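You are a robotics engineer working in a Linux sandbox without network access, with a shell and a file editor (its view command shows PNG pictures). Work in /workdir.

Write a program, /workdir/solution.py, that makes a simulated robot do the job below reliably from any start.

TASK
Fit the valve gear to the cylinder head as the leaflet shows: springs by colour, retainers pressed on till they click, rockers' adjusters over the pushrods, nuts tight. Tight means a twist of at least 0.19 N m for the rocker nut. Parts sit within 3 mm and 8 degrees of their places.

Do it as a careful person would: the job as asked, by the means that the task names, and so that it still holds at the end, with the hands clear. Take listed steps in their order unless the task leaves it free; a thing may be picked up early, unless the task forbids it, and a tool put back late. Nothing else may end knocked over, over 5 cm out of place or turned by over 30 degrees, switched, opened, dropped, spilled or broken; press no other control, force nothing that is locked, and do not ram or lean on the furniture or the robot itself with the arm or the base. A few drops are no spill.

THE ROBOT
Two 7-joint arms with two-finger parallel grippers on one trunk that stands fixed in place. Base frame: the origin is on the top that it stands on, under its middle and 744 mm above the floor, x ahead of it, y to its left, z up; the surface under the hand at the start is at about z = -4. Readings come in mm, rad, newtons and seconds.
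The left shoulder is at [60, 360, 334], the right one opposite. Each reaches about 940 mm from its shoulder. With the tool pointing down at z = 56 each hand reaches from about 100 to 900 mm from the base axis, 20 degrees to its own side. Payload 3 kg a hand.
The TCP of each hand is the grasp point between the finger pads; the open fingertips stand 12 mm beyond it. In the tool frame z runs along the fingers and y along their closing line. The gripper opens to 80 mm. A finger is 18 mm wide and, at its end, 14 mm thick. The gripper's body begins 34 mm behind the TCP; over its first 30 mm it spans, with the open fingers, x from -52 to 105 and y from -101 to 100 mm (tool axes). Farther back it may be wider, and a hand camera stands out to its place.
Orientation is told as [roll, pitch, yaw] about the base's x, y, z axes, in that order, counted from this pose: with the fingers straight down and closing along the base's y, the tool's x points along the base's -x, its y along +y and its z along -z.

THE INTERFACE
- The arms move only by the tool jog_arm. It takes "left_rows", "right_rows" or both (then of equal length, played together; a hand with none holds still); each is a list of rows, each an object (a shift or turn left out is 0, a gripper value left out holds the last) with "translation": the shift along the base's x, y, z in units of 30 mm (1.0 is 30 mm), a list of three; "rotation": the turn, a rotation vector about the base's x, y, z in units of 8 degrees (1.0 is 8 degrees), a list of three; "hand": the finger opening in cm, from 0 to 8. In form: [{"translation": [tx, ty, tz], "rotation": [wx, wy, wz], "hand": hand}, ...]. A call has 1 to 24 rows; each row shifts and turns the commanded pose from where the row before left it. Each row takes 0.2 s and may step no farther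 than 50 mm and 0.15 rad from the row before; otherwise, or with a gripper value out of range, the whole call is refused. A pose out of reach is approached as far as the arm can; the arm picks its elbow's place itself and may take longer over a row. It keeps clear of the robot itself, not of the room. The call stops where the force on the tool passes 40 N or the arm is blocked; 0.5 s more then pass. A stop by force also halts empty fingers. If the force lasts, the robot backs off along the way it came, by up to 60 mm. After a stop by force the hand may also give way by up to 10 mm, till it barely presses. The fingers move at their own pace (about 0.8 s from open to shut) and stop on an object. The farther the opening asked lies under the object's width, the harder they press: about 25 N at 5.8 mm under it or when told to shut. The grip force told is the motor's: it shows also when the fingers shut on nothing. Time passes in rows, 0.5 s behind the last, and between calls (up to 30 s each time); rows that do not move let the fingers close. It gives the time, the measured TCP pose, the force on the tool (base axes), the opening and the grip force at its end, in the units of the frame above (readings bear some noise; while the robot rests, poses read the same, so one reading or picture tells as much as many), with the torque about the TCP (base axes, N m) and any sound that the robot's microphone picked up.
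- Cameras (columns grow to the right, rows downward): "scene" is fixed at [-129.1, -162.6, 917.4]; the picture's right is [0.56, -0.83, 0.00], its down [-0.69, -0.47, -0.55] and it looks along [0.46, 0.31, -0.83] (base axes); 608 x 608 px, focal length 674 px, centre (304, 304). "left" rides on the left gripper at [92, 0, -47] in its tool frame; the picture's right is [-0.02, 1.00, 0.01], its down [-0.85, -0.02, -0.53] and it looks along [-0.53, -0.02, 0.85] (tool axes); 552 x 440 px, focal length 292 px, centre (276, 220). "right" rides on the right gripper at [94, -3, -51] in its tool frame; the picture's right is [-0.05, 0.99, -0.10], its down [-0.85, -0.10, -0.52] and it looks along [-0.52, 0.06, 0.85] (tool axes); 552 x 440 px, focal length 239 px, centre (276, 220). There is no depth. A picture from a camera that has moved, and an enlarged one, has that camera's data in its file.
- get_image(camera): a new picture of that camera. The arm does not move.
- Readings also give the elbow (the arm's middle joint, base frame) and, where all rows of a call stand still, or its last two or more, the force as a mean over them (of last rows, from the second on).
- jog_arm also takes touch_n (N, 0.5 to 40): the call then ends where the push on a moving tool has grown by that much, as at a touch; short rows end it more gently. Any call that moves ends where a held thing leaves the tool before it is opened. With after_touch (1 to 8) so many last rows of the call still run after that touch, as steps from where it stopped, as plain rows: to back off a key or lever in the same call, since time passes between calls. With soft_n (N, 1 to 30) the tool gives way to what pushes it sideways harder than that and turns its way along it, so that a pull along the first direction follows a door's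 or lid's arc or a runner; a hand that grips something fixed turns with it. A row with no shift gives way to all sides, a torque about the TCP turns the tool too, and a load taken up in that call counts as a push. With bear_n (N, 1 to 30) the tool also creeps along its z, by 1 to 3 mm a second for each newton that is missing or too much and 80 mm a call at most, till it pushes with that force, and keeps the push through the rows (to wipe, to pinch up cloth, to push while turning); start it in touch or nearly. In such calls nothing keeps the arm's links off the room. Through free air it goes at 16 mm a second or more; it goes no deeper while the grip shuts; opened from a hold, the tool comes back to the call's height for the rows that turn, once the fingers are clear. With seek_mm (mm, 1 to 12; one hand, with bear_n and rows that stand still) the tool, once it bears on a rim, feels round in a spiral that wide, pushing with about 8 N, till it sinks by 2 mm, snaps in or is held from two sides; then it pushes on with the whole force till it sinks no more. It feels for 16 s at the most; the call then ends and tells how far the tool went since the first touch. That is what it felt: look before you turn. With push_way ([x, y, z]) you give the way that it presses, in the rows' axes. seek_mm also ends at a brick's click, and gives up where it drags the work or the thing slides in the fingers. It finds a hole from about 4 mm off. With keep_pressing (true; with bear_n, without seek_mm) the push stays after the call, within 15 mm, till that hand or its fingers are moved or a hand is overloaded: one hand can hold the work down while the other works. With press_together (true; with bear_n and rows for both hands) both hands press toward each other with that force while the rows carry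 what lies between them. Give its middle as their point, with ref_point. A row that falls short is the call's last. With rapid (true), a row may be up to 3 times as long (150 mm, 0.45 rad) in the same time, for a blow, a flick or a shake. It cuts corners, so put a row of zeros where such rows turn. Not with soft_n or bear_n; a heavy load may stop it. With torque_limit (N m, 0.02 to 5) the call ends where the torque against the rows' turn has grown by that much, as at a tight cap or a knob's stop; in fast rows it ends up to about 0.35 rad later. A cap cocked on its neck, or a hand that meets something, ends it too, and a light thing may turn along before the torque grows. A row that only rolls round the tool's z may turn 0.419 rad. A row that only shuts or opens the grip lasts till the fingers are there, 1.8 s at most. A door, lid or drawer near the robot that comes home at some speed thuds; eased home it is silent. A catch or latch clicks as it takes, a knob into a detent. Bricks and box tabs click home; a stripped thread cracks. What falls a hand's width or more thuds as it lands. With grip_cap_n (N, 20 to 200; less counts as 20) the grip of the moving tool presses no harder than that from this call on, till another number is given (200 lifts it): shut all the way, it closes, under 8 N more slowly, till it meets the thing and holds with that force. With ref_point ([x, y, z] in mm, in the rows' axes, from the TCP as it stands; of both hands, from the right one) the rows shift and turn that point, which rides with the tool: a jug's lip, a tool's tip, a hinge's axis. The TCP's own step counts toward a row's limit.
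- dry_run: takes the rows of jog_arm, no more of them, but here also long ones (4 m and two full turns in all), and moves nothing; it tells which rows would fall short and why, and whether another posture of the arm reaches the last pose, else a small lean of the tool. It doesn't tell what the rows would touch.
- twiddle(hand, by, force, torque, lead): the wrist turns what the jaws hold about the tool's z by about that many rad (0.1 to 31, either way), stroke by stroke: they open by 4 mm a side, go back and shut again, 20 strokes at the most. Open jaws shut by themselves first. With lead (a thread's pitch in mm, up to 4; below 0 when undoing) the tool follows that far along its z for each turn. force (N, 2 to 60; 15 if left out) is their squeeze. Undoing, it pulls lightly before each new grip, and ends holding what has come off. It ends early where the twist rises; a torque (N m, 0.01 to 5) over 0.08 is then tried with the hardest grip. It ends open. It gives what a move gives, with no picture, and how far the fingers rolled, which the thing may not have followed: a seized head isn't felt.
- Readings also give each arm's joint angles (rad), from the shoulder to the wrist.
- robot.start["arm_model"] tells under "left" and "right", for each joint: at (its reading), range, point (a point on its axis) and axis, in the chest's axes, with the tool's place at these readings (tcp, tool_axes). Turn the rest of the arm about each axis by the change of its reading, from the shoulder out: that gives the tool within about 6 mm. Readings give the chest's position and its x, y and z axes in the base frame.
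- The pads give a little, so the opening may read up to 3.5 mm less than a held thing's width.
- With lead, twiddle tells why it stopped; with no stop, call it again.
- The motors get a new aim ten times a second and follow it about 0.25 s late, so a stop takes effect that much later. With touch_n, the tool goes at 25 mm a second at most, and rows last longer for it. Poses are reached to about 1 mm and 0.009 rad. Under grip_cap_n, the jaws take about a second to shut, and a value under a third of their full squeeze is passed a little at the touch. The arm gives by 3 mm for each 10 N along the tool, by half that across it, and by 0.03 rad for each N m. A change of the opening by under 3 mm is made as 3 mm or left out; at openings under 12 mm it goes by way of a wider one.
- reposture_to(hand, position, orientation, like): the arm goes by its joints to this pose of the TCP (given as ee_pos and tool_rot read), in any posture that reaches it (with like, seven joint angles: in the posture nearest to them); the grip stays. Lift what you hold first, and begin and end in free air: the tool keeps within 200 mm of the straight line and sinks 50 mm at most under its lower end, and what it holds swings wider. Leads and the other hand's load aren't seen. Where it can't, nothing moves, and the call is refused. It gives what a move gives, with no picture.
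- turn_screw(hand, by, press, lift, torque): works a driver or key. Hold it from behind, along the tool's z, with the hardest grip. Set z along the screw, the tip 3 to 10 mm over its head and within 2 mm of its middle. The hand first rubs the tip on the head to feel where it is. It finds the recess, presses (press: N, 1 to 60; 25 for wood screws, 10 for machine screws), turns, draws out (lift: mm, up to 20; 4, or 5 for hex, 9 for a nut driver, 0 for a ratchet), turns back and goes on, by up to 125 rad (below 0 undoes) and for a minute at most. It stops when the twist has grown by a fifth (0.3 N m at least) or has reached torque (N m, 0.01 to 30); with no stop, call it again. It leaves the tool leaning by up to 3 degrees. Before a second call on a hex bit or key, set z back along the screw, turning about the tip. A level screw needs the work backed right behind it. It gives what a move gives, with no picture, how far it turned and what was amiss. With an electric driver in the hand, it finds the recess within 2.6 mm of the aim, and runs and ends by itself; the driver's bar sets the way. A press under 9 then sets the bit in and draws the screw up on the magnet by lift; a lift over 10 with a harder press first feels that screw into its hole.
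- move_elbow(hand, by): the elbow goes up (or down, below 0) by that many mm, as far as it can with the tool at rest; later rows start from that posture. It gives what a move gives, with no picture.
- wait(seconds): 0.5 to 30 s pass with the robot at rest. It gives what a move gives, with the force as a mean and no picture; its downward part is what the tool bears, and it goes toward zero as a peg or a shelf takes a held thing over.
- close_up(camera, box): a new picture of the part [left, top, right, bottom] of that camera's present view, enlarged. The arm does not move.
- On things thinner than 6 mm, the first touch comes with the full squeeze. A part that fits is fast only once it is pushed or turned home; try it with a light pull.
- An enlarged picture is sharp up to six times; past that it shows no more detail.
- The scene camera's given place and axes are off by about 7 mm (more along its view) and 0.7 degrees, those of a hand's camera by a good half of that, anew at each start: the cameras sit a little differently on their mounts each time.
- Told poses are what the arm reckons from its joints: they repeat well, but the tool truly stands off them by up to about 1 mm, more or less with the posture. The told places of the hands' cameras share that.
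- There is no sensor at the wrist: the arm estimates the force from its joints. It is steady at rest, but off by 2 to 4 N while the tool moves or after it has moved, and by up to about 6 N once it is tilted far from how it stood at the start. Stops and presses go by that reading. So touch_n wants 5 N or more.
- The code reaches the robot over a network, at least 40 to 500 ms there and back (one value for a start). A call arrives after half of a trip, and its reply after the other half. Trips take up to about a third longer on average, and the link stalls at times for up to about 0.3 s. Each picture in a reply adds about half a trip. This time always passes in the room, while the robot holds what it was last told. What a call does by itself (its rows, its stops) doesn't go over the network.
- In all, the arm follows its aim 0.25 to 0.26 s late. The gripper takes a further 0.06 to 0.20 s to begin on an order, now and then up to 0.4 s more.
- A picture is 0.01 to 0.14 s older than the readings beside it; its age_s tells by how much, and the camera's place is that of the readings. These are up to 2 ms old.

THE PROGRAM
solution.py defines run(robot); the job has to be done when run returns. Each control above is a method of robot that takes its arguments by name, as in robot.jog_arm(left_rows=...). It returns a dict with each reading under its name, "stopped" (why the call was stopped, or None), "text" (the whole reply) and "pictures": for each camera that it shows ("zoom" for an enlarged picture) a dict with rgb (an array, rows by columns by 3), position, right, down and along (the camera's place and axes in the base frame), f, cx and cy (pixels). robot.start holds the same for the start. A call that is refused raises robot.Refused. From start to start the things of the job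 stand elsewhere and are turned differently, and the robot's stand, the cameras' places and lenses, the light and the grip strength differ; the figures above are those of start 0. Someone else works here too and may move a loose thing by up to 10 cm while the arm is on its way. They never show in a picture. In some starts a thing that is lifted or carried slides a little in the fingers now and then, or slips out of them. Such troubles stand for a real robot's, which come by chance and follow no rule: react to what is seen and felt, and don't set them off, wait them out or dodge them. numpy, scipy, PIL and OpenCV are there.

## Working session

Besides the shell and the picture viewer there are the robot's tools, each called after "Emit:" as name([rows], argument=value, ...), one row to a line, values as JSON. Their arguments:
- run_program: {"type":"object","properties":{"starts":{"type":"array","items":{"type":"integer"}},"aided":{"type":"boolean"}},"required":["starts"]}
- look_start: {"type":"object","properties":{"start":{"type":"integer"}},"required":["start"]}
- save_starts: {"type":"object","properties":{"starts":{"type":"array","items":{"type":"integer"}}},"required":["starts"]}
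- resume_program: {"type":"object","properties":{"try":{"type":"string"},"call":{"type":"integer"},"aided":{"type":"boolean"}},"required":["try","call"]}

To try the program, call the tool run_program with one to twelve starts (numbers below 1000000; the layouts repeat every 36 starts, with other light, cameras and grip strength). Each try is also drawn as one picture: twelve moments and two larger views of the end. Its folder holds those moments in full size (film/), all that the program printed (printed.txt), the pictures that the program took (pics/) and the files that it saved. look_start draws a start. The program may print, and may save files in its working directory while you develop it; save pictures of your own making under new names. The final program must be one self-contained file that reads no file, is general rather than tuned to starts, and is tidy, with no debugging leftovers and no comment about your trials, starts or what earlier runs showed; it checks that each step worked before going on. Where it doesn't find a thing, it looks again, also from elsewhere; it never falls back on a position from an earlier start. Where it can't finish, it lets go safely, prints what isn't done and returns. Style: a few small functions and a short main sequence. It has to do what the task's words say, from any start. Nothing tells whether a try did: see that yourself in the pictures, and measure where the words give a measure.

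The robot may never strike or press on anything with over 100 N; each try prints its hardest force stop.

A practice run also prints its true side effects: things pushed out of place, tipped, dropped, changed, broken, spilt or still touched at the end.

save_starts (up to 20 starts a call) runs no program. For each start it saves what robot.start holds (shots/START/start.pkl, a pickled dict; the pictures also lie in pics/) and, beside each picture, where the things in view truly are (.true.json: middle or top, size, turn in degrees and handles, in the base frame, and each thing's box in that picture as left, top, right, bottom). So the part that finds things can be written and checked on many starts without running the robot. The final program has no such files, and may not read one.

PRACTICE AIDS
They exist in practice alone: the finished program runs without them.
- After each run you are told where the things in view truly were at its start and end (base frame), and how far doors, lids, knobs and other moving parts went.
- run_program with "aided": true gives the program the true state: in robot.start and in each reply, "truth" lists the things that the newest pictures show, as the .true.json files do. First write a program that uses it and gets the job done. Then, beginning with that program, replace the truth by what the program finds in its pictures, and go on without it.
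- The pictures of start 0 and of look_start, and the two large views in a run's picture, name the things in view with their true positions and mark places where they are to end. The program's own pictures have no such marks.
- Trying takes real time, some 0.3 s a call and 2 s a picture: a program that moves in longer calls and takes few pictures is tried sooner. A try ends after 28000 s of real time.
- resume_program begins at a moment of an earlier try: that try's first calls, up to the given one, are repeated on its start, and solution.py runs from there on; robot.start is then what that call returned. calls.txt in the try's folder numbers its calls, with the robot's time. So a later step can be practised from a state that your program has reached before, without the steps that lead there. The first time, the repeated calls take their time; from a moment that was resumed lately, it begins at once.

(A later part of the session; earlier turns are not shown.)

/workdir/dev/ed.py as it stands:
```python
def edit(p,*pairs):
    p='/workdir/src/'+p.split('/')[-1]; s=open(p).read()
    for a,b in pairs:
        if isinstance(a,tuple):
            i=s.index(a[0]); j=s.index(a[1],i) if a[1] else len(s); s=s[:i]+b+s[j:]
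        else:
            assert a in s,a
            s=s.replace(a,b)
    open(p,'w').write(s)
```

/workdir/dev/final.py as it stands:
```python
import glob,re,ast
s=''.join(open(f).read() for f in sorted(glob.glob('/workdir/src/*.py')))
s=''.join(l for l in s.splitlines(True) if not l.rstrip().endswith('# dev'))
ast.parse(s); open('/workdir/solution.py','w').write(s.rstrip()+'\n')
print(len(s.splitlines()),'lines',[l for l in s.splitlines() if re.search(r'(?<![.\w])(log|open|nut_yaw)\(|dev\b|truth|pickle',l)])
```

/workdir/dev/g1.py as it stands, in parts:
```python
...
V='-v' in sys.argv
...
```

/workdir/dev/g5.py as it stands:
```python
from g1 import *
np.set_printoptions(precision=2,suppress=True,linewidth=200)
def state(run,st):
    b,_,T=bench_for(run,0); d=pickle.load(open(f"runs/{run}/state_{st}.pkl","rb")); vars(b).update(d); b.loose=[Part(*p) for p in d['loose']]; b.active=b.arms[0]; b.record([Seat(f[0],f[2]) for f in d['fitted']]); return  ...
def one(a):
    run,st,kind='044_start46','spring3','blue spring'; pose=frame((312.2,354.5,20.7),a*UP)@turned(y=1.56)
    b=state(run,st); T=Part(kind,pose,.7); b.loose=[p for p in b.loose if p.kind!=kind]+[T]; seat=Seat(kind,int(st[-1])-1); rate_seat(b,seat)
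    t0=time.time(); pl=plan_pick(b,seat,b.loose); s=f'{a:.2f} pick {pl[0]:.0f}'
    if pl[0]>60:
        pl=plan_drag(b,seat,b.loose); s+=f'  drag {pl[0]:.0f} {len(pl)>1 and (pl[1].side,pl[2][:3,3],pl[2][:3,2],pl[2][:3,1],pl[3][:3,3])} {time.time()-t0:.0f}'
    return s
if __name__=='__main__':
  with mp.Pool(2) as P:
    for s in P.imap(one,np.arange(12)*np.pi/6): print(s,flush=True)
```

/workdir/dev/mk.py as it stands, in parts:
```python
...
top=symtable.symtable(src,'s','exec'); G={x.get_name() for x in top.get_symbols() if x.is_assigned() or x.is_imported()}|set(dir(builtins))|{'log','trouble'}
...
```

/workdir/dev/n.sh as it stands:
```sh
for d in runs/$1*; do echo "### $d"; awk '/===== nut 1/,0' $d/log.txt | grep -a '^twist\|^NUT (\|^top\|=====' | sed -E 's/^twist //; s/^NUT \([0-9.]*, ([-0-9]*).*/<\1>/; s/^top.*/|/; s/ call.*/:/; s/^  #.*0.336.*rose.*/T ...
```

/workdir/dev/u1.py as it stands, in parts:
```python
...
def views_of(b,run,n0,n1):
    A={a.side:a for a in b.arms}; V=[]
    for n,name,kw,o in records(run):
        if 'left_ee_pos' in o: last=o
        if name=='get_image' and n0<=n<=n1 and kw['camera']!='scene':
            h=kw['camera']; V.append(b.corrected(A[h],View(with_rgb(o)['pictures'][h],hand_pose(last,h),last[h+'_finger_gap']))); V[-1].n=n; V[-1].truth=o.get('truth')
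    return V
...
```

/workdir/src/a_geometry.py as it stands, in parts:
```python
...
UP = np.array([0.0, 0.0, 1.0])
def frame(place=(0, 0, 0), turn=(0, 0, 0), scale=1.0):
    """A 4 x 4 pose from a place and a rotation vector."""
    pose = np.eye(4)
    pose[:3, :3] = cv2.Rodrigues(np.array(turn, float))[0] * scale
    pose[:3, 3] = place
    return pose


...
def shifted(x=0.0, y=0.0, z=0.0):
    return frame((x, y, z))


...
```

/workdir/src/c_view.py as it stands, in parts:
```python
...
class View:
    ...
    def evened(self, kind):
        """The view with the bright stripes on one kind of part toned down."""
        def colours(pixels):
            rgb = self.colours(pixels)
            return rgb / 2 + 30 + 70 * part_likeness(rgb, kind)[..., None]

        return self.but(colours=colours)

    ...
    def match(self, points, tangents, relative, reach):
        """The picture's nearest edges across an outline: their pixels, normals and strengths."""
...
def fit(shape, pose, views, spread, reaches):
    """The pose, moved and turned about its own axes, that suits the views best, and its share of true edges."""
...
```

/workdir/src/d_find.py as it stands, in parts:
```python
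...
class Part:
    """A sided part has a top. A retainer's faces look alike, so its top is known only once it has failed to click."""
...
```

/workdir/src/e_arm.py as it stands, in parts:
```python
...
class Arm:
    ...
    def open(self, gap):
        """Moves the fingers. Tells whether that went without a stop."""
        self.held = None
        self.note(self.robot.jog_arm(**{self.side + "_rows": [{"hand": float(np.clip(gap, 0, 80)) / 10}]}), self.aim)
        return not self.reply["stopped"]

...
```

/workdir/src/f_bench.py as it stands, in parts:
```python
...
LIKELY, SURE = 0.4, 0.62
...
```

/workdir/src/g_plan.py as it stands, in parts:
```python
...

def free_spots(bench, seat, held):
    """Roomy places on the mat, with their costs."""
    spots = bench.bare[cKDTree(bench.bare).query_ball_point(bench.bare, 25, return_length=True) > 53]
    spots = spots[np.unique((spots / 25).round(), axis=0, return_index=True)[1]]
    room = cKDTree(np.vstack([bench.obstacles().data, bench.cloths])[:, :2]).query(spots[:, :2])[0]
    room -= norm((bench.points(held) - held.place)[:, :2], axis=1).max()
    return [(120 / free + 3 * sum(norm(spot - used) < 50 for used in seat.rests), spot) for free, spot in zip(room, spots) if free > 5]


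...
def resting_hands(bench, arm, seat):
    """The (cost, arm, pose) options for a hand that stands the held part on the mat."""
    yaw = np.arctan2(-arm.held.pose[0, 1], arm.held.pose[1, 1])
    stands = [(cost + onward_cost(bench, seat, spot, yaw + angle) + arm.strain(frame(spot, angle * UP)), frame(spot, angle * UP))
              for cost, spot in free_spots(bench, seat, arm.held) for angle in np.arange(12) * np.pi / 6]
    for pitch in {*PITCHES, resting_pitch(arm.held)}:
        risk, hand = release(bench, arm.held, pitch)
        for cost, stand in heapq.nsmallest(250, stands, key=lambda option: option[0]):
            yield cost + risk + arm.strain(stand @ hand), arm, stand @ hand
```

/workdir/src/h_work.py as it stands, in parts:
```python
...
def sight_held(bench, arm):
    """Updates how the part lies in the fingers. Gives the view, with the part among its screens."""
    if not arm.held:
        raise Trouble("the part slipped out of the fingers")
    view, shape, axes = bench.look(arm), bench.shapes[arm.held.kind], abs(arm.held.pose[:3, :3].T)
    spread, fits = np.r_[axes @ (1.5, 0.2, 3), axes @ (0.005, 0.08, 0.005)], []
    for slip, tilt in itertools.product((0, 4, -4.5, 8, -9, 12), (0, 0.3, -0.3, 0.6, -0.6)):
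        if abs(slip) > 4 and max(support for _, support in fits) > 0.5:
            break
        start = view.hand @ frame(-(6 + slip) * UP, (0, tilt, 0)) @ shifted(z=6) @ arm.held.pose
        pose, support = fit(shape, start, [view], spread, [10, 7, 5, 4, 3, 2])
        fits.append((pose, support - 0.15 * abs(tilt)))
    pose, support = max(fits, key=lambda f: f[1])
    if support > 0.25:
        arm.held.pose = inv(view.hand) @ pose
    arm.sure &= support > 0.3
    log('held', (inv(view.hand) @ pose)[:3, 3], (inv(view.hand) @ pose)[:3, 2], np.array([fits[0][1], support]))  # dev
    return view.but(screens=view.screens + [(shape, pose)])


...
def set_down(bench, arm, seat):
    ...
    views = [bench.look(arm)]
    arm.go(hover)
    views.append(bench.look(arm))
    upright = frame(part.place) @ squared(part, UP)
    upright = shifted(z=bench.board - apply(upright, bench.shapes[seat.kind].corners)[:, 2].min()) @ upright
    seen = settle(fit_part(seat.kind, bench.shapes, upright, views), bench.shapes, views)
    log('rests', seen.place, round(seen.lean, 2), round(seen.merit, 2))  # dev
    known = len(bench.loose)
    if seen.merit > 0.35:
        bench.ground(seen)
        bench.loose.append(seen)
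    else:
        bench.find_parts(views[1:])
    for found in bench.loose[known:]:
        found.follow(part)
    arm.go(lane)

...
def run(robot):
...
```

View /workdir/view/a.png

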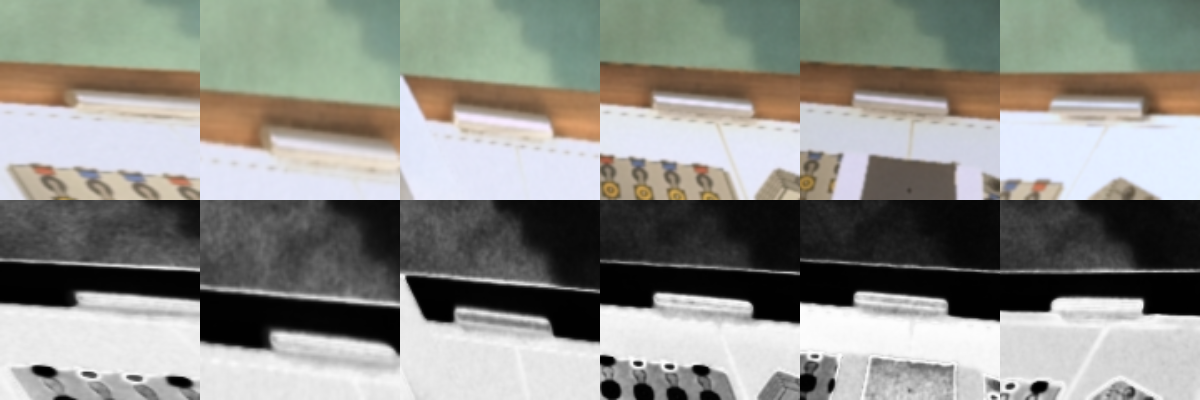

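```bash
cd /workdir; cat > dev/u7.py <<'E'
from u1 import *
import re
def nums(s): return np.array(re.findall(r'-?\d+\.?\d*(?:e[-+]\d+)?',s),float)
def cases(run):
    out=[]; rod=False
    for l in open(f'runs/{run}/log.txt',errors='ignore'):
        if l.startswith('PICK'): rod='pushrod' in l; prior=nums(l.split('held')[1]); k=0
        m=re.match(r'  #(\d+) get_image',l)
        if m: n=int(m[1]); T=None
        if l.startswith('     TRUE ('): T=nums(l)
        if l.startswith('held') and rod and T is not None and k<3: out.append((n,prior,T)); k+=1
    return out
def one(run):
    C=cases(run); b=state(run,'pushrod1'); sh=b.shapes['pushrod']; res=[]; V={v.n:v for v in views_of(b,run,C[0][0],min(C[-1][0],C[0][0]+450))}
    for n,prior,T in C:
        if n not in V: continue
        v=V[n]; H=frame(prior[:3],(0,-np.sign(prior[0])*prior[3],0)); axes=abs(H[:3,:3].T); spread=np.r_[axes@(1.5,.2,3),axes@(.005,.08,.005)]; row=[]
        if norm(T[:3]-v.hand[:3,3])>50: continue
        true=np.radians(min(T[4],180-T[4]))
        for view in (v,v.evened('pushrod')):
            F={(s,t):fit(sh,v.hand@frame(-(6+s)*UP,(0,t,0))@shifted(z=6)@H,[view],spread,[10,7,5,4,3,2]) for s in (0,4) for t in (0,.3,-.3,.6,-.6)}
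            for w in (.15,9):
                p,s=F[max(F,key=lambda k:F[k][1]-w*abs(k[1]))]; row+=[Part('pushrod',p).lean-true,norm(p[:3,3]-T[:3]),s]
        res.append((run[2:3]+run[-2:],n,prior[3],Part('pushrod',v.hand@H).lean-true,*row))
    return res
if __name__=='__main__':
    with mp.Pool(2) as P: R=sum(P.map(one,['047_start57','047_start58','047_start59','047_start60','046_start51','044_start53','041_start36','044_start39','044_start49','046_start46']),[])
    A=np.array([r[2:] for r in R]); np.set_printoptions(precision=2)
    for name,m in (('upright',A[:,0]<.3),('lying',A[:,0]>.3)):
        print(name,m.sum(),'cols: prior err | raw tilts | raw none | even tilts | even none')
        for q in (50,90,100): print(q,np.percentile(abs(A[m,1:]),q,0))
    for r in R:
        if max(abs(r[i]) for i in (3,4,7,10,13))>.07: print(r[0],r[1],np.array(r[2:]))
E
export OMP_NUM_THREADS=1 OPENBLAS_NUM_THREADS=1; timeout 570 python3 dev/u7.py
```

```text
upright 137 cols: prior err | raw tilts | raw none | even tilts | even none
50 [0.01 0.01 1.15 0.67 0.01 1.08 0.67 0.01 1.06 0.55 0.01 1.04 0.54]
90 [0.01 0.03 1.92 0.78 0.02 1.83 0.78 0.14 5.79 0.66 0.03 1.93 0.66]
100 [ 0.02  0.31 10.2   0.86  0.05 10.2   0.86  0.33  9.99  0.76  0.06  9.99  0.76]
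lying 39 cols: prior err | raw tilts | raw none | even tilts | even none
50 [0.03 0.04 1.85 0.57 0.01 1.7  0.51 0.03 2.4  0.58 0.02 1.92 0.5 ]
90 [ 0.1   0.34 12.64  0.7   0.08  5.97  0.65  0.36 12.11  0.73  0.08  6.31  0.71]
100 [ 0.19  0.58 16.61  0.81  0.18  9.3   0.81  0.57 15.78  0.8   0.16  9.38  0.74]
757 211 [ 0.   -0.01 -0.01  0.4   0.72 -0.01  0.4   0.72  0.26  7.12  0.42 -0.    0.19  0.31]
757 237 [0.   0.   0.01 1.27 0.33 0.01 1.27 0.33 0.31 6.82 0.32 0.01 1.26 0.24]
757 241 [0.   0.   0.   1.   0.6  0.   1.   0.6  0.27 7.47 0.44 0.02 1.26 0.29]
757 268 [ 1.49 -0.01 -0.42 16.61  0.65  0.03  1.5   0.47  0.04  1.42  0.41  0.04  1.42  0.41]
757 341 [0.   0.01 0.   0.4  0.79 0.   0.4  0.79 0.28 7.92 0.5  0.02 0.94 0.44]
757 427 [ 1.52  0.09 -0.5  12.76  0.68  0.08  3.46  0.26 -0.5  14.15  0.73 -0.    3.95  0.6 ]
757 431 [ 1.52  0.1  -0.01  3.2   0.63 -0.01  3.2   0.63 -0.49 13.21  0.73 -0.01  3.36  0.61]
757 460 [ 0.7  -0.07 -0.09  0.73  0.51 -0.09  0.73  0.51 -0.08  3.15  0.71 -0.08  3.15  0.71]
757 490 [0.   0.   0.   1.07 0.63 0.   1.07 0.63 0.27 7.22 0.58 0.03 1.13 0.43]
758 270 [ 1.25  0.02  0.32 11.04  0.69  0.    2.58  0.48  0.01  2.31  0.7   0.01  2.31  0.7 ]
758 305 [ 0.   -0.    0.31  8.68  0.36 -0.01  1.88  0.25  0.33  8.73  0.38 -0.    1.45  0.26]
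758 333 [ 1.24 -0.03 -0.32 12.89  0.69  0.01  9.3   0.62  0.01  9.38  0.55  0.01  9.38  0.55]
758 337 [ 1.24 -0.02 -0.31 12.61  0.53 -0.01  8.57  0.43 -0.33 11.84  0.76 -0.03  7.7   0.39]
758 562 [ 1.32  0.06  0.27 11.1   0.76  0.03  1.63  0.46  0.27 11.27  0.69  0.01  1.25  0.63]
759 184 [0.   0.   0.26 7.37 0.46 0.01 0.96 0.37 0.02 0.67 0.65 0.02 0.67 0.65]
759 205 [ 0.   -0.01 -0.01  1.75  0.49 -0.01  1.75  0.49  0.27  7.3   0.47 -0.01  1.28  0.32]
759 209 [0.   0.01 0.01 1.73 0.67 0.01 1.73 0.67 0.29 7.59 0.55 0.   1.42 0.45]
759 266 [ 1.29 -0.12 -0.06  2.26  0.46 -0.06  2.26  0.46 -0.47 14.81  0.74 -0.11  2.45  0.56]
759 273 [ 1.29 -0.13 -0.02  1.34  0.69 -0.02  1.34  0.69 -0.13  5.29  0.45 -0.13  5.29  0.45]
759 306 [ 1.25 -0.   -0.01  0.88  0.44 -0.01  0.88  0.44  0.28  9.85  0.8  -0.01  1.34  0.72]
759 339 [0.   0.01 0.02 0.54 0.64 0.02 0.54 0.64 0.29 6.41 0.44 0.   1.29 0.39]
759 384 [ 1.55  0.19 -0.4  10.93  0.59  0.13  7.39  0.49 -0.    4.78  0.71  0.16  8.26  0.44]
759 390 [ 1.55  0.18 -0.04  3.09  0.58  0.18  8.81  0.23  0.25 11.84  0.71  0.14  7.08  0.26]
759 416 [0.   0.01 0.01 1.02 0.65 0.01 1.02 0.65 0.28 6.78 0.45 0.02 1.79 0.37]
651 435 [0.   0.01 0.01 1.15 0.66 0.01 1.15 0.66 0.27 8.37 0.4  0.01 1.19 0.35]
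651 495 [ 0.   -0.01 -0.01  1.29  0.6  -0.01  1.29  0.6   0.27  9.05  0.43 -0.01  1.49  0.34]
651 525 [1.54 0.04 0.08 5.55 0.4  0.08 5.55 0.4  0.06 5.23 0.33 0.06 5.23 0.33]
651 579 [ 1.56  0.06 -0.58 16.    0.37  0.04  1.23  0.13 -0.57 15.78  0.31  0.04  1.36  0.19]
453 536 [ 0.   -0.01  0.28  6.42  0.39  0.    0.97  0.32  0.01  1.04  0.37  0.01  1.04  0.37]
453 641 [ 1.28  0.01 -0.3  10.38  0.51 -0.    0.85  0.45 -0.31 10.32  0.57  0.    0.72  0.5 ]
136 802 [0.   0.01 0.26 6.75 0.53 0.02 1.83 0.48 0.04 2.01 0.61 0.04 2.01 0.61]
136 885 [0.   0.01 0.   1.82 0.51 0.   1.82 0.51 0.27 7.37 0.72 0.02 1.59 0.61]
136 919 [ 1.23  0.01  0.29 11.09  0.48 -0.    3.29  0.4   0.33 11.7   0.48 -0.    4.58  0.4 ]
439 487 [0.   0.   0.   1.73 0.47 0.   1.73 0.47 0.27 5.38 0.47 0.03 1.34 0.36]
```

```bash
cd /workdir; python3 dev/k7.py 047 | cut -c1-330; cd dev; python3 - <<'E'
from ed import edit
edit('h_work.py',(('    for slip, tilt in itertools.product((0, 4, -4.5','    pose, support = max(fits'),'''    tilts = [0] if arm.held.kind == "pushrod" else (0, 0.3, -0.3, 0.6, -0.6)
    for slip, tilt in itertools.product((0, 4, -4.5, 8, -9, 12), tilts):
        if abs(slip) > 4 and max(support for _, support in fits) > 0.5:
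            break
        start = view.hand @ frame(-(6 + slip) * UP, (0, tilt, 0)) @ shifted(z=6) @ arm.held.pose
        pose, support = fit(shape, start, [view], spread, [10, 7, 5, 4, 3, 2])
        fits.append((pose, support - 0.15 * abs(tilt) - 0.12 * (abs(slip) > 4)))
'''),('    if seen.merit > 0.35:','    if seen.merit > LIKELY:'))
E
cd ..; sed -n '/^def sight_held/,/^def check_spot/p' src/h_work.py; for r in 57 58 59 60; do grep -a -B1 '^short' runs/047_start$r/log.txt | grep -a '#\|short' | sed -E 's/.*(F\[[^]]*\]).*/\1/' | tr '\n' ' '; echo; done; sh dev/n.sh 047
```

```text
spring 16 support pct [0.64 0.64 0.65 0.67 0.74 0.79] err [-1.7 -1.6 -1.4 -0.8 -0.1 -0.1 -0. ]
    Counter()
   low Counter()
retainer 16 support pct [0.51 0.52 0.57 0.66 0.7  0.78] err [0.3 0.3 0.3 0.5 1.1 1.2 1.2]
    Counter()
   low Counter()
pushrod 102 support pct [0.33 0.4  0.5  0.56 0.64 0.76] err [-9.4 -8.5 -1.5  0.1  1.3  6.6 12. ]
    Counter({('047_start59', 6): 1, ('047_start57', -9): 1, ('047_start58', 12): 1, ('047_start58', -4): 1, ('047_start58', -8): 1})
   low Counter({'047_start57': 1})
rocker 16 support pct [0.45 0.45 0.46 0.55 0.55 0.59] err [-3.8 -3.7 -3.7 -2.6 -2.2 -2.2 -2.2]
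    Counter({('047_start58', -3): 2, ('047_start58', -4): 2, ('047_start60', -3): 2, ('047_start59', -3): 1, ('047_start57', -3): 1})
   low Counter()
nut 16 support pct [0.51 0.52 0.58 0.64 0.68 0.78] err [-1.  -1.  -1.  -0.7 -0.3 -0.2 -0.2]
    Counter()
   low Counter()
def sight_held(bench, arm):
    """Updates how the part lies in the fingers. Gives the view, with the part among its screens."""
    if not arm.held:
        raise Trouble("the part slipped out of the fingers")
    view, shape, axes = bench.look(arm), bench.shapes[arm.held.kind], abs(arm.held.pose[:3, :3].T)
    spread, fits = np.r_[axes @ (1.5, 0.2, 3), axes @ (0.005, 0.08, 0.005)], []
    tilts = [0] if arm.held.kind == "pushrod" else (0, 0.3, -0.3, 0.6, -0.6)
    for slip, tilt in itertools.product((0, 4, -4.5, 8, -9, 12), tilts):
        if abs(slip) > 4 and max(support for _, support in fits) > 0.5:
            break
        start = view.hand @ frame(-(6 + slip) * UP, (0, tilt, 0)) @ shifted(z=6) @ arm.held.pose
        pose, support = fit(shape, start, [view], spread, [10, 7, 5, 4, 3, 2])
        fits.append((pose, support - 0.15 * abs(tilt) - 0.12 * (abs(slip) > 4)))
    pose, support = max(fits, key=lambda f: f[1])
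    if support > 0.25:
        arm.held.pose = inv(view.hand) @ pose
    arm.sure &= support > 0.3
    log('held', (inv(view.hand) @ pose)[:3, 3], (inv(view.hand) @ pose)[:3, 2], np.array([fits[0][1], support]))  # dev
    return view.but(screens=view.screens + [(shape, pose)])


def check_spot(bench, arm, place):
F[-1.0, 2.7, 2.0] short [ 0.35 -0.29 -0.53] F[2.1, 0.1, 0.6] short [0.36 0.1  1.72] F[2.5, 0.2, -0.2] short [ 0.44  0.17 -0.64] F[1.0, 0.5, 3.1] short [ 0.47  0.68 -0.31] F[1.5, -0.4, 0.5] short [ 0.63 -0.18 -0.47] F[0.5, -1.3, 1.3] short [-0.14  0.19 -0.96] F[0.1, -0.4, 1.5] short [ 0.19  0.46 -0.26] F[-0.5, -1.2, 1.8] short [ 0.53 -0.08  7.27] 
F[-0.7, 0.0, 1.4] short [ 0.09 -0.25 -0.82] F[1.0, 0.1, 0.4] short [ 0.05 -0.27  9.96] F[-1.8, 0.3, 3.7] short [ 0.04  0.14 -0.86] F[0.3, -0.9, 2.1] short [ 0.39  0.18 -0.66] F[0.1, -0.1, 3.2] short [0.39 0.04 1.41] F[0.7, 1.1, 0.2] short [0.3  0.07 2.01] F[-0.7, 2.3, 0.6] short [ 0.42 -0.05 -0.11] F[-2.0, 1.9, 0.6] short [-0.34 -0.09  8.46] 
F[1.4, 1.1, 1.5] short [ 0.14 -0.36 -0.25] F[0.9, 1.0, 2.2] short [-0.29 -0.55  1.77] F[1.2, 2.1, -0.3] short [ 0.08 -0.42 -0.66] F[0.6, 0.9, -0.2] short [0.06 0.16 0.02] F[0.4, 0.7, -1.1] short [-0.03  0.31 -0.26] F[0.3, 0.4, 0.2] short [ 0.37  0.18 -0.57] F[0.6, 0.2, -1.8] short [ 0.94  0.26 19.89] F[0.2, 0.2, 0.3] short [-0.52 -0.21  6.27] 
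F[0.4, 1.3, 0.3] short [-0.04 -0.05 -0.79] F[1.5, 1.2, 1.9] short [-0.1  -0.07  1.54] F[0.0, 1.9, 2.3] short [0.37 0.13 0.07] F[-0.7, 0.5, 0.6] short [-0.56  0.01 -0.57] F[-0.8, 1.6, 0.2] short [0.47 0.16 0.46] F[1.4, 1.0, 2.7] short [ 0.29  0.33 -0.39] F[-1.7, 0.3, -2.1] short [0.75 0.07 6.05] 
### runs/047_start57

### runs/047_start58

### runs/047_start59

### runs/047_start60
```

```bash
cd /workdir; grep -a '^twist\|^NUT\|^pressed' runs/047_*/log.txt | cut -c6-80 | tr '\n' ' ' | sed 's/047_start//g; s/\/log.txt//g'; echo; python3 dev/mk.py; python3 dev/final.py; python3 - <<'E'
import symtable,builtins
src=open('/workdir/solution.py').read(); top=symtable.symtable(src,'s','exec'); G={x.get_name() for x in top.get_symbols() if x.is_assigned() or x.is_imported()}|set(dir(builtins))
def walk(t):
    for x in t.get_symbols():
        if x.is_global() and x.get_name() not in G: print('undefined',t.get_name(),x.get_name())
        if t.get_type()=='function' and x.is_local() and x.is_assigned() and not x.is_referenced() and x.get_name()!='_' and not any(x.get_name() in c.get_identifiers() for c in t.get_children()): print('unused',t.get_name(),x.get_name())
        if x.is_parameter() and not x.is_referenced() and x.get_name() not in('self','.0') and not any(x.get_name() in c.get_identifiers() for c in t.get_children()): print('unused arg',t.get_name(),x.get_name())
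    for c in t.get_children(): walk(c)
walk(top)
import re
for n in set(re.findall(r'def (\w+)',src))|set(re.findall(r'^([A-Z_]+)\b',src,re.M)):
    if len(re.findall(r'\b'+n+r'\b',src))<2: print('never used',n)
print(max(map(len,src.splitlines())))
E
tail -3 runs/047_start59/calls.txt | cut -c1-400; cp solution.py dev/final_v1.py
```

```text
57:pressed -0.1805602630685712 True 57:NUT 57:twist W110 57:NUT 57:twist S(0.3,-1.3) 57:NUT 57:twist (0.1,-1.2) 57:NUT 57:twist S(1.6,-0.6) 57:NUT 57:twist (0.5,-0.2) 57:NUT 57:twist (0.5,-0.4) 57:NUT 57:twist S(0.3,-0.3) 57:NUT 58:pressed 0.32456084241991334 True 58:NUT 58:twist W111 58:NUT 59:pressed 1.0674303294935044 True 59:NUT 59:twist W001 59:NUT 59:twist (-3.2,-0.6) 59:NUT 59:twist (-0.3,-0.6) 59:NUT 59:twist (-0.3,-1.6) 59:NUT 59:twist (0.2,-0.4) 59:NUT 59:twist (0.1,-0.9) 59:NUT 59:twist S(0.5,-0.0) 59:NUT 59:twist (-1.1,-0.2) 59:NUT 59:twist (-0.2,-0.6) 59:NUT 59:twist S(2.2,-1.0) 59:NUT 59:twist (-1.3,-0.1) 59:NUT 59:twist (-0.8,-0.4) 59:NUT 59:twist S(0.4,-0.4) 59:NUT 60:pressed 0.43356368374188037 True 60:NUT (125.0, 73.0) 60:twist W111 60:NUT (125.0, 73.0) 
LINT name nut_yaw
LINT global grind_tight nut_yaw
LINT global tighten nut_yaw
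1848 lines ['    def open(self, gap):']
unused arg paced step
unused arg lathe x
unused arg lathe y
unused lathe a
unused arg __init__ floor
unused finger_solids g
unused adjust place
unused adjust target
unused adjust normal
unused arg fit shape
unused arg silhouette view
unused arg silhouette pose
unused attitudes lying
unused arg colour_share kind
unused arg colour_share points
unused fit_part locknut
unused calibrate sighting
unused bulk pixels
unused bulk clear
unused balls hands
unused balls axes
unused balls shoulder
unused balls elbow
unused balls wrist
unused postures azimuth
unused arg wriggle radius
unused circle above
unused find_head bare
unused calibrate deck
unused measure shift
unused measure guess
unused measure view
unused survey shift
unused closing_lines from_foot
unused crowding lane
unused crowding hover
unused crowding near
unused arg drag_options obstacles
unused arg free_spots seat
unused resting_hands yaw
unused arg click_home bench
unused arg click_home seat
never used __str__
139
610 1179.7 s reposture_to
611 1181.2 s reposture_to
612 1181.4 s close_up
```

```bash
cd /workdir/dev; python3 - <<'E'
from ed import edit
s=open('/workdir/src/g_plan.py').read()
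if 'def free_spots(bench, seat, held)' in s:
    edit('g_plan.py',('def free_spots(bench, seat, held):','def free_spots(bench, held):'),('free_spots(bench, seat, arm.held)','free_spots(bench, arm.held)'))
E
cd ..; sed -n '/^def free_spots/,/^def onward/p' src/g_plan.py; python3 dev/mk.py; python3 dev/final.py
```

```text
def free_spots(bench, held):
    """Roomy places on the mat, with their costs."""
    spots = bench.bare[cKDTree(bench.bare).query_ball_point(bench.bare, 25, return_length=True) > 53]
    spots = spots[np.unique((spots / 25).round(), axis=0, return_index=True)[1]]
    room = cKDTree(np.vstack([bench.obstacles().data, bench.cloths])[:, :2]).query(spots[:, :2])[0]
    room -= norm((bench.points(held) - held.place)[:, :2], axis=1).max()
    return [(120 / free + 3 * sum(norm(spot - used) < 50 for used in seat.rests), spot) for free, spot in zip(room, spots) if free > 5]


def onward_cost(bench, seat, spot, yaw):
LINT name nut_yaw
LINT global free_spots seat
LINT global grind_tight nut_yaw
LINT global tighten nut_yaw
1848 lines ['    def open(self, gap):']
```

```bash
cd /workdir/dev; python3 - <<'E'
from ed import edit
edit('g_plan.py',('def free_spots(bench, held):','def free_spots(bench, seat, held):'),('free_spots(bench, arm.held)','free_spots(bench, seat, arm.held)'))
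E
cd ..; python3 dev/mk.py; python3 dev/final.py; cmp solution.py dev/final_v1.py && echo same
```

```text
LINT name nut_yaw
LINT global grind_tight nut_yaw
LINT global tighten nut_yaw
1848 lines ['    def open(self, gap):']
same
```

Emit:
run_program(starts=[100,101,102,103,104,105,106,107])

```text
start 100: the program ran to its end; ended at 2538 s after 1061 calls; force stops 1, the hardest at 40 N; side effects: none; picture: runs/049_start100/film.png
truly, at the start (base frame, mm): cylinder head middle [247.0, 16.0, 61.0], turned 103.0 degrees; red valve spring middle [268.0, 387.0, 21.0], turned 87.0 degrees; rocker arm middle [417.0, -376.0, 4.0], turned 83.0 degrees; blue valve spring middle [291.0, 271.0, 21.0], turned 102.0 degrees; rocker arm middle [318.0, -223.0, 16.0], turned 18.0 degrees; blue valve spring middle [284.0, 231.0, 21.0], turned 84.0 degrees; rocker arm middle [395.0, -242.0, 16.0], turned -4.0 degrees; red valve spring middle [266.0, 320.0, 21.0], turned -22.0 degrees; rocker arm middle [419.0, -333.0, 16.0], turned 43.0 degrees; spring retainer middle [188.0, 354.0, 9.0], turned -140.0 degrees; rocker nut middle [262.0, -138.0, 14.0], turned -139.0 degrees; spring retainer middle [218.0, 295.0, 9.0], turned -3.0 degrees; rocker nut middle [205.0, -189.0, 14.0], turned 26.0 degrees; spring retainer middle [178.0, 231.0, 9.0], turned -107.0 degrees; rocker nut middle [200.0, -235.0, 14.0], turned -69.0 degrees; rocker nut middle [311.0, -297.0, 14.0], turned 71.0 degrees
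truly, at the end (base frame, mm): cylinder head middle [246.0, 15.0, 61.0], turned 103.0 degrees; pushrod middle [223.0, -16.0, 60.0], turned -5.0 degrees; rocker arm middle [232.0, 89.0, 98.0], turned 102.0 degrees; blue valve spring middle [272.0, 46.0, 65.0], turned -91.0 degrees; pushrod middle [234.0, -65.0, 60.0], turned -46.0 degrees; rocker arm middle [253.0, -9.0, 98.0], turned 103.0 degrees; blue valve spring middle [283.0, -2.0, 65.0], turned -129.0 degrees; pushrod middle [212.0, 33.0, 60.0], turned 114.0 degrees; rocker arm middle [265.0, -58.0, 98.0], turned 103.0 degrees; red valve spring middle [294.0, -51.0, 65.0], turned 45.0 degrees; pushrod middle [201.0, 82.0, 60.0], turned -120.0 degrees; rocker arm middle [243.0, 40.0, 98.0], turned 102.0 degrees; rocker nut middle [232.0, 89.0, 113.0], turned 12.0 degrees; spring retainer middle [283.0, -2.0, 86.0], turned 45.0 degrees; rocker nut middle [264.0, -58.0, 113.0], turned 21.0 degrees; spring retainer middle [272.0, 47.0, 86.0], turned -78.0 degrees
Trying again, as the part lies otherwise than planned.
Trying again, as the part lies otherwise than planned.

start 101: the program ran to its end; ended at 2792 s after 1159 calls; force stops 1, the hardest at 40 N; side effects: none; picture: runs/049_start101/film.png
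truly, at the start (base frame, mm): cylinder head middle [333.0, -63.0, 61.0], turned 15.0 degrees; red valve spring middle [342.0, 215.0, 21.0], turned -159.0 degrees; pushrod middle [397.0, 312.0, 42.0], turned 108.0 degrees; rocker arm middle [459.0, -331.0, 16.0], turned -3.0 degrees; blue valve spring middle [335.0, 305.0, 21.0], turned -79.0 degrees; pushrod middle [391.0, 264.0, 42.0], turned 123.0 degrees; rocker arm middle [211.0, -384.0, 7.0], turned -81.0 degrees; blue valve spring middle [327.0, 258.0, 21.0], turned 71.0 degrees; pushrod middle [385.0, 216.0, 42.0], turned -18.0 degrees; rocker arm middle [331.0, -388.0, 16.0], turned 8.0 degrees; red valve spring middle [335.0, 146.0, 21.0], turned 48.0 degrees; pushrod middle [379.0, 168.0, 42.0], turned 53.0 degrees; rocker arm middle [211.0, -293.0, 5.0], turned 9.0 degrees; spring retainer middle [263.0, 354.0, 9.0], turned 79.0 degrees; rocker nut middle [242.0, -195.0, 13.0], turned 60.0 degrees; rocker nut middle [274.0, -246.0, 13.0], turned -76.0 degrees
truly, at the end (base frame, mm): cylinder head middle [335.0, -64.0, 61.0], turned 15.0 degrees; red valve spring middle [416.0, -77.0, 66.0], turned -42.0 degrees; pushrod middle [400.0, -16.0, 60.0], turned 86.0 degrees; rocker arm middle [262.0, -86.0, 99.0], turned 15.0 degrees; blue valve spring middle [319.0, -103.0, 66.0], turned 35.0 degrees; pushrod middle [351.0, -29.0, 60.0], turned 124.0 degrees; rocker arm middle [360.0, -60.0, 99.0], turned 15.0 degrees; blue valve spring middle [368.0, -90.0, 66.0], turned -164.0 degrees; pushrod middle [254.0, -55.0, 60.0], turned 20.0 degrees; rocker arm middle [311.0, -73.0, 99.0], turned 15.0 degrees; red valve spring middle [271.0, -116.0, 66.0], turned 99.0 degrees; pushrod middle [302.0, -42.0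, 60.0], turned 54.0 degrees; rocker arm middle [408.0, -47.0, 99.0], turned 15.0 degrees; spring retainer middle [367.0, -89.0, 87.0], turned 49.0 degrees; rocker nut middle [359.0, -59.0, 114.0], turned 63.0 degrees; spring retainer middle [416.0, -76.0, 87.0], turned -1.0 degrees

start 102: the program ran to its end; ended at 2443 s after 1155 calls; force stops 1, the hardest at 40 N; side effects: none; picture: runs/049_start102/film.png
truly, at the start (base frame, mm): cylinder head middle [278.0, -128.0, 63.0], turned -26.0 degrees; red valve spring middle [315.0, 61.0, 25.0], turned 109.0 degrees; pushrod middle [402.0, 33.0, 45.0], turned -25.0 degrees; rocker arm middle [380.0, -302.0, 20.0], turned -60.0 degrees; blue valve spring middle [311.0, 194.0, 25.0], turned -42.0 degrees; pushrod middle [388.0, 78.0, 45.0], turned 66.0 degrees; rocker arm middle [489.0, -496.0, 20.0], turned -141.0 degrees; blue valve spring middle [265.0, 96.0, 25.0], turned 84.0 degrees; pushrod middle [375.0, 122.0, 45.0], turned -93.0 degrees; rocker arm middle [379.0, -427.0, 20.0], turned -103.0 degrees; red valve spring middle [319.0, 119.0, 25.0], turned 28.0 degrees; pushrod middle [361.0, 166.0, 45.0], turned -138.0 degrees; rocker arm middle [354.0, -495.0, 20.0], turned 90.0 degrees; rocker nut middle [295.0, -328.0, 18.0], turned 55.0 degrees; spring retainer middle [231.0, 130.0, 13.0], turned -62.0 degrees; rocker nut middle [230.0, -358.0, 18.0], turned -84.0 degrees
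truly, at the end (base frame, mm): cylinder head middle [280.0, -125.0, 63.0], turned -26.0 degrees; red valve spring middle [202.0, -120.0, 68.0], turned 11.0 degrees; rocker arm middle [215.0, -94.0, 100.0], turned -26.0 degrees; blue valve spring middle [288.0, -163.0, 68.0], turned -95.0 degrees; pushrod middle [271.0, -89.0, 62.0], turned 5.0 degrees; rocker arm middle [258.0, -116.0, 100.0], turned -26.0 degrees; blue valve spring middle [245.0, -142.0, 68.0], turned 5.0 degrees; rocker arm middle [301.0, -137.0, 100.0], turned -26.0 degrees; red valve spring middle [332.0, -184.0, 68.0], turned 75.0 degrees; pushrod middle [228.0, -67.0, 62.0], turned -177.0 degrees; rocker arm middle [344.0, -159.0, 100.0], turned -27.0 degrees; spring retainer middle [332.0, -185.0, 88.0], turned 3.0 degrees; rocker nut middle [215.0, -94.0, 114.0], turned 13.0 degrees; spring retainer middle [288.0, -164.0, 88.0], turned -112.0 degrees; rocker nut middle [345.0, -158.0, 114.0], turned -136.0 degrees; spring retainer middle [245.0, -142.0, 88.0], turned -175.0 degrees

start 103: the program ran to its end; ended at 1629 s after 804 calls; force stops 0; side effects: none; picture: runs/049_start103/film.png
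truly, at the start (base frame, mm): cylinder head middle [339.0, -179.0, 64.0], turned -75.0 degrees; red valve spring middle [347.0, -4.0, 26.0], turned -75.0 degrees; pushrod middle [423.0, 36.0, 46.0], turned -143.0 degrees; rocker arm middle [533.0, -572.0, 9.0], turned 105.0 degrees; blue valve spring middle [293.0, 168.0, 26.0], turned -98.0 degrees; pushrod middle [409.0, 80.0, 46.0], turned -155.0 degrees; rocker arm middle [506.0, -497.0, 20.0], turned -134.0 degrees; blue valve spring middle [327.0, 73.0, 26.0], turned -99.0 degrees; pushrod middle [394.0, 124.0, 46.0], turned 162.0 degrees; rocker arm middle [245.0, -363.0, 9.0], turned 32.0 degrees; red valve spring middle [359.0, 45.0, 26.0], turned -137.0 degrees; pushrod middle [379.0, 168.0, 46.0], turned -169.0 degrees; rocker arm middle [223.0, -283.0, 8.0], turned 157.0 degrees; rocker nut middle [373.0, -350.0, 18.0], turned -6.0 degrees; rocker nut middle [350.0, -377.0, 18.0], turned 113.0 degrees; rocker nut middle [329.0, -451.0, 18.0], turned -26.0 degrees
truly, at the end (base frame, mm): cylinder head middle [340.0, -179.0, 64.0], turned -75.0 degrees; red valve spring middle [290.0, -117.0, 68.0], turned 24.0 degrees; pushrod middle [423.0, 36.0, 46.0], turned -143.0 degrees; rocker arm middle [533.0, -572.0, 9.0], turned 105.0 degrees; pushrod middle [348.0, -101.0, 63.0], turned 109.0 degrees; rocker arm middle [506.0, -497.0, 20.0], turned -134.0 degrees; rocker arm middle [245.0, -363.0, 9.0], turned 32.0 degrees; rocker arm middle [223.0, -283.0, 8.0], turned 157.0 degrees; rocker nut middle [373.0, -350.0, 18.0], turned -6.0 degrees; rocker nut middle [350.0, -377.0, 18.0], turned 113.0 degrees; rocker nut middle [329.0, -451.0, 18.0], turned -26.0 degrees; rocker nut middle [382.0,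 -493.0, 18.0], turned 76.0 degrees; blue work t-shirt middle [517.0, -694.0, 42.0], its own corners (two of the hem, then the upper outer ends) [[489.0, -604.0, 2.0], [537.0, -701.0, 0.0], [374.0, -643.0, 10.0], [561.0, -614.0, -1.0]], the middle of its top edge [508.0, -809.0, 3.0], 12% lying open
Trying again, as no free way was found.
Trying again, as no free way was found.
Trying again, as no free way was found.
Trying again, as no free way was found.
Trying again, as no free way was found.
Trying again, as no free way was found.
Trying again, as no free way was found.
Stopped, as pushrod 4 could not be fitted. Not done: pushrod 4, rocker 1, rocker 2, rocker 3, rocker 4, nut 1, nut 2, nut 3, nut 4

start 104: the program ran to its end; ended at 2911 s after 1265 calls; force stops 0; side effects: none; picture: runs/049_start104/film.png
truly, at the start (base frame, mm): cylinder head middle [314.0, 134.0, 63.0], turned -92.0 degrees; red valve spring middle [251.0, 504.0, 25.0], turned -160.0 degrees; pushrod middle [404.0, 342.0, 46.0], turned -141.0 degrees; rocker arm middle [204.0, 18.0, 7.0], turned 50.0 degrees; blue valve spring middle [326.0, 363.0, 25.0], turned -7.0 degrees; pushrod middle [390.0, 386.0, 46.0], turned -178.0 degrees; rocker arm middle [435.0, -233.0, 20.0], turned -110.0 degrees; blue valve spring middle [323.0, 402.0, 25.0], turned -90.0 degrees; pushrod middle [375.0, 430.0, 46.0], turned -159.0 degrees; rocker arm middle [284.0, -204.0, 20.0], turned 51.0 degrees; red valve spring middle [319.0, 320.0, 25.0], turned -59.0 degrees; pushrod middle [361.0, 474.0, 46.0], turned -140.0 degrees; rocker arm middle [522.0, -145.0, 11.0], turned 131.0 degrees; spring retainer middle [209.0, 552.0, 2.0], turned -149.0 degrees; rocker nut middle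 [270.0, -44.0, 18.0], turned -168.0 degrees; spring retainer middle [204.0, 389.0, 14.0], turned 142.0 degrees
truly, at the end (base frame, mm): cylinder head middle [316.0, 138.0, 63.0], turned -92.0 degrees; red valve spring middle [283.0, 68.0, 68.0], turned -164.0 degrees; pushrod middle [347.0, 209.0, 62.0], turned 82.0 degrees; rocker arm middle [312.0, 67.0, 100.0], turned -92.0 degrees; blue valve spring middle [286.0, 164.0, 68.0], turned -78.0 degrees; pushrod middle [346.0, 161.0, 62.0], turned 54.0 degrees; rocker arm middle [317.0, 210.0, 100.0], turned -94.0 degrees; blue valve spring middle [285.0, 115.0, 68.0], turned 75.0 degrees; pushrod middle [343.0, 113.0, 62.0], turned 80.0 degrees; rocker arm middle [316.0, 162.0, 100.0], turned -93.0 degrees; red valve spring middle [288.0, 212.0, 68.0], turned -111.0 degrees; pushrod middle [341.0, 65.0, 62.0], turned 59.0 degrees; rocker arm middle [313.0, 114.0, 100.0], turned -93.0 degrees; spring retainer middle [284.0, 116.0, 88.0], turned 148.0 degrees; rocker nut middle [318.0, 210.0, 114.0], turned -139.0 degrees; spring retainer middle [282.0, 67.0, 88.0], turned 134.0 degrees
Trying again, as the part slipped out of the fingers.

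start 105: the program ran to its end; ended at 2020 s after 982 calls; force stops 1, the hardest at 134 N; side effects: none; picture: runs/049_start105/film.png
truly, at the start (base frame, mm): cylinder head middle [305.0, -106.0, 62.0], turned -87.0 degrees; red valve spring middle [288.0, 99.0, 20.0], turned 13.0 degrees; pushrod middle [398.0, 61.0, 42.0], turned -91.0 degrees; rocker arm middle [520.0, -349.0, 4.0], turned -101.0 degrees; blue valve spring middle [282.0, 216.0, 20.0], turned -77.0 degrees; pushrod middle [388.0, 112.0, 42.0], turned 82.0 degrees; rocker arm middle [220.0, -384.0, 2.0], turned -17.0 degrees; blue valve spring middle [320.0, 72.0, 20.0], turned -117.0 degrees; pushrod middle [379.0, 162.0, 42.0], turned 3.0 degrees; rocker arm middle [383.0, -419.0, 14.0], turned 80.0 degrees; red valve spring middle [288.0, 167.0, 20.0], turned -64.0 degrees; pushrod middle [369.0, 212.0, 42.0], turned 84.0 degrees; rocker arm middle [471.0, -443.0, 14.0], turned 134.0 degrees; spring retainer middle [99.0, 185.0, -5.0], turned 110.0 degrees; rocker nut middle [239.0, -272.0, 12.0], turned -170.0 degrees; spring retainer middle [223.0, 164.0, 7.0], turned 74.0 degrees
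truly, at the end (base frame, mm): cylinder head middle [305.0, -106.0, 62.0], turned -87.0 degrees; red valve spring middle [266.0, -28.0, 67.0], turned 34.0 degrees; pushrod middle [332.0, -24.0, 61.0], turned 177.0 degrees; rocker arm middle [520.0, -349.0, 4.0], turned -101.0 degrees; blue valve spring middle [272.0, -134.0, 67.0], turned 168.0 degrees; pushrod middle [338.0, -130.0, 61.0], turned -13.0 degrees; rocker arm middle [306.0, -132.0, 102.0], turned -87.0 degrees; blue valve spring middle [269.0, -81.0, 67.0], turned -141.0 degrees; pushrod middle [341.0, -183.0, 61.0], turned -97.0 degrees; rocker arm middle [302.0, -79.0, 102.0], turned -87.0 degrees; red valve spring middle [275.0, -187.0, 67.0], turned -38.0 degrees; pushrod middle [335.0, -77.0, 61.0], turned -24.0 degrees; rocker arm middle [299.0, -26.0, 102.0], turned -87.0 degrees; spring retainer middle [275.0, -187.0, 89.0], turned -143.0 degrees; rocker nut middle [239.0, -272.0, 12.0], turned -170.0 degrees; spring retainer middle [272.0, -134.0, 89.0], turned -25.0 degrees
Trying again, as the part slipped out of the fingers.
Trying again, as no free way was found.
Trying again, as no free way was found.
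Trying again, as no free way was found.
Stopped, as rocker 4 could not be fitted. Not done: rocker 4, nut 1, nut 2, nut 3, nut 4

start 106: the program ran to its end; ended at 2073 s after 942 calls; force stops 0; side effects: none; picture: runs/049_start106/film.png
truly, at the start (base frame, mm): cylinder head middle [298.0, -29.0, 64.0], turned -167.0 degrees; red valve spring middle [327.0, 152.0, 26.0], turned 89.0 degrees; pushrod middle [403.0, 143.0, 46.0], turned -109.0 degrees; rocker arm middle [454.0, -408.0, 21.0], turned -74.0 degrees; blue valve spring middle [285.0, 256.0, 26.0], turned 56.0 degrees; pushrod middle [395.0, 189.0, 46.0], turned -29.0 degrees; rocker arm middle [433.0, -108.0, 21.0], turned 159.0 degrees; blue valve spring middle [330.0, 195.0, 26.0], turned -79.0 degrees; pushrod middle [387.0, 234.0, 46.0], turned -165.0 degrees; rocker arm middle [420.0, -217.0, 21.0], turned -147.0 degrees; red valve spring middle [355.0, 75.0, 26.0], turned 38.0 degrees; pushrod middle [379.0, 280.0, 46.0], turned -90.0 degrees; rocker arm middle [308.0, -483.0, 11.0], turned 18.0 degrees; spring retainer middle [152.0, 162.0, 3.0], turned 154.0 degrees; rocker nut middle [357.0, -173.0, 19.0], turned -56.0 degrees; spring retainer middle [246.0, 235.0, 15.0], turned 66.0 degrees
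truly, at the end (base frame, mm): cylinder head middle [298.0, -29.0, 64.0], turned -167.0 degrees; red valve spring middle [361.0, 17.0, 69.0], turned -27.0 degrees; pushrod middle [328.0, -52.0, 63.0], turned -110.0 degrees; rocker arm middle [228.0, -45.0, 100.0], turned -167.0 degrees; blue valve spring middle [268.0, -5.0, 69.0], turned 107.0 degrees; pushrod middle [375.0, -41.0, 63.0], turned -34.0 degrees; rocker arm middle [322.0, -23.0, 100.0], turned -167.0 degrees; blue valve spring middle [315.0, 6.0, 69.0], turned -155.0 degrees; pushrod middle [281.0, -62.0, 63.0], turned -160.0 degrees; rocker arm middle [368.0, -12.0, 100.0], turned -167.0 degrees; red valve spring middle [221.0, -15.0, 69.0], turned 19.0 degrees; pushrod middle [234.0, -73.0, 63.0], turned -93.0 degrees; rocker arm middle [275.0, -34.0, 100.0], turned -167.0 degrees; spring retainer middle [268.0, -5.0, 89.0], turned 67.0 degrees; rocker nut middle [368.0, -12.0, 115.0], turned 0.0 degrees; spring retainer middle [315.0, 6.0, 89.0], turned 67.0 degrees

start 107: the program ran to its end; ended at 2330 s after 1139 calls; force stops 1, the hardest at 57 N; side effects: none; picture: runs/049_start107/film.png
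truly, at the start (base frame, mm): cylinder head middle [328.0, 6.0, 63.0], turned -97.0 degrees; red valve spring middle [376.0, 167.0, 23.0], turned -124.0 degrees; pushrod middle [430.0, 192.0, 45.0], turned -150.0 degrees; rocker arm middle [457.0, -89.0, 18.0], turned 12.0 degrees; blue valve spring middle [389.0, 300.0, 23.0], turned -4.0 degrees; pushrod middle [447.0, 238.0, 45.0], turned 1.0 degrees; rocker arm middle [448.0, 5.0, 18.0], turned -120.0 degrees; blue valve spring middle [348.0, 217.0, 23.0], turned 87.0 degrees; pushrod middle [463.0, 284.0, 45.0], turned -1.0 degrees; rocker arm middle [397.0, -359.0, 18.0], turned 43.0 degrees; red valve spring middle [418.0, 342.0, 23.0], turned 49.0 degrees; pushrod middle [480.0, 329.0, 45.0], turned -121.0 degrees; rocker arm middle [235.0, -391.0, 6.0], turned 57.0 degrees; spring retainer middle [175.0, 296.0, -1.0], turned -95.0 degrees; rocker nut middle [310.0, -196.0, 16.0], turned -36.0 degrees; spring retainer middle [344.0, 269.0, 11.0], turned 58.0 degrees
truly, at the end (base frame, mm): cylinder head middle [328.0, 7.0, 63.0], turned -97.0 degrees; red valve spring middle [304.0, 86.0, 68.0], turned -25.0 degrees; rocker arm middle [323.0, -19.0, 102.0], turned -98.0 degrees; blue valve spring middle [292.0, -14.0, 68.0], turned -19.0 degrees; pushrod middle [360.0, 28.0, 62.0], turned 71.0 degrees; rocker arm middle [329.0, 32.0, 102.0], turned -97.0 degrees; blue valve spring middle [298.0, 36.0, 68.0], turned 122.0 degrees; pushrod middle [354.0, -22.0, 62.0], turned 169.0 degrees; rocker arm middle [336.0, 82.0, 102.0], turned -97.0 degrees; red valve spring middle [285.0, -64.0, 68.0], turned 89.0 degrees; rocker arm middle [316.0, -68.0, 102.0], turned -97.0 degrees; spring retainer middle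 [286.0, -64.0, 89.0], turned -77.0 degrees; rocker nut middle [329.0, 32.0, 117.0], turned 64.0 degrees; spring retainer middle [299.0, 36.0, 89.0], turned 54.0 degrees; rocker nut middle [336.0, 82.0, 117.0], turned 148.0 degrees; spring retainer middle [305.0, 86.0, 89.0], turned -42.0 degrees
Trying again, as the part was not where it had been seen.
Trying again, as stopped in row 4 (left hand): the held thing left the tool; the commanded pose is now the measured one.
```

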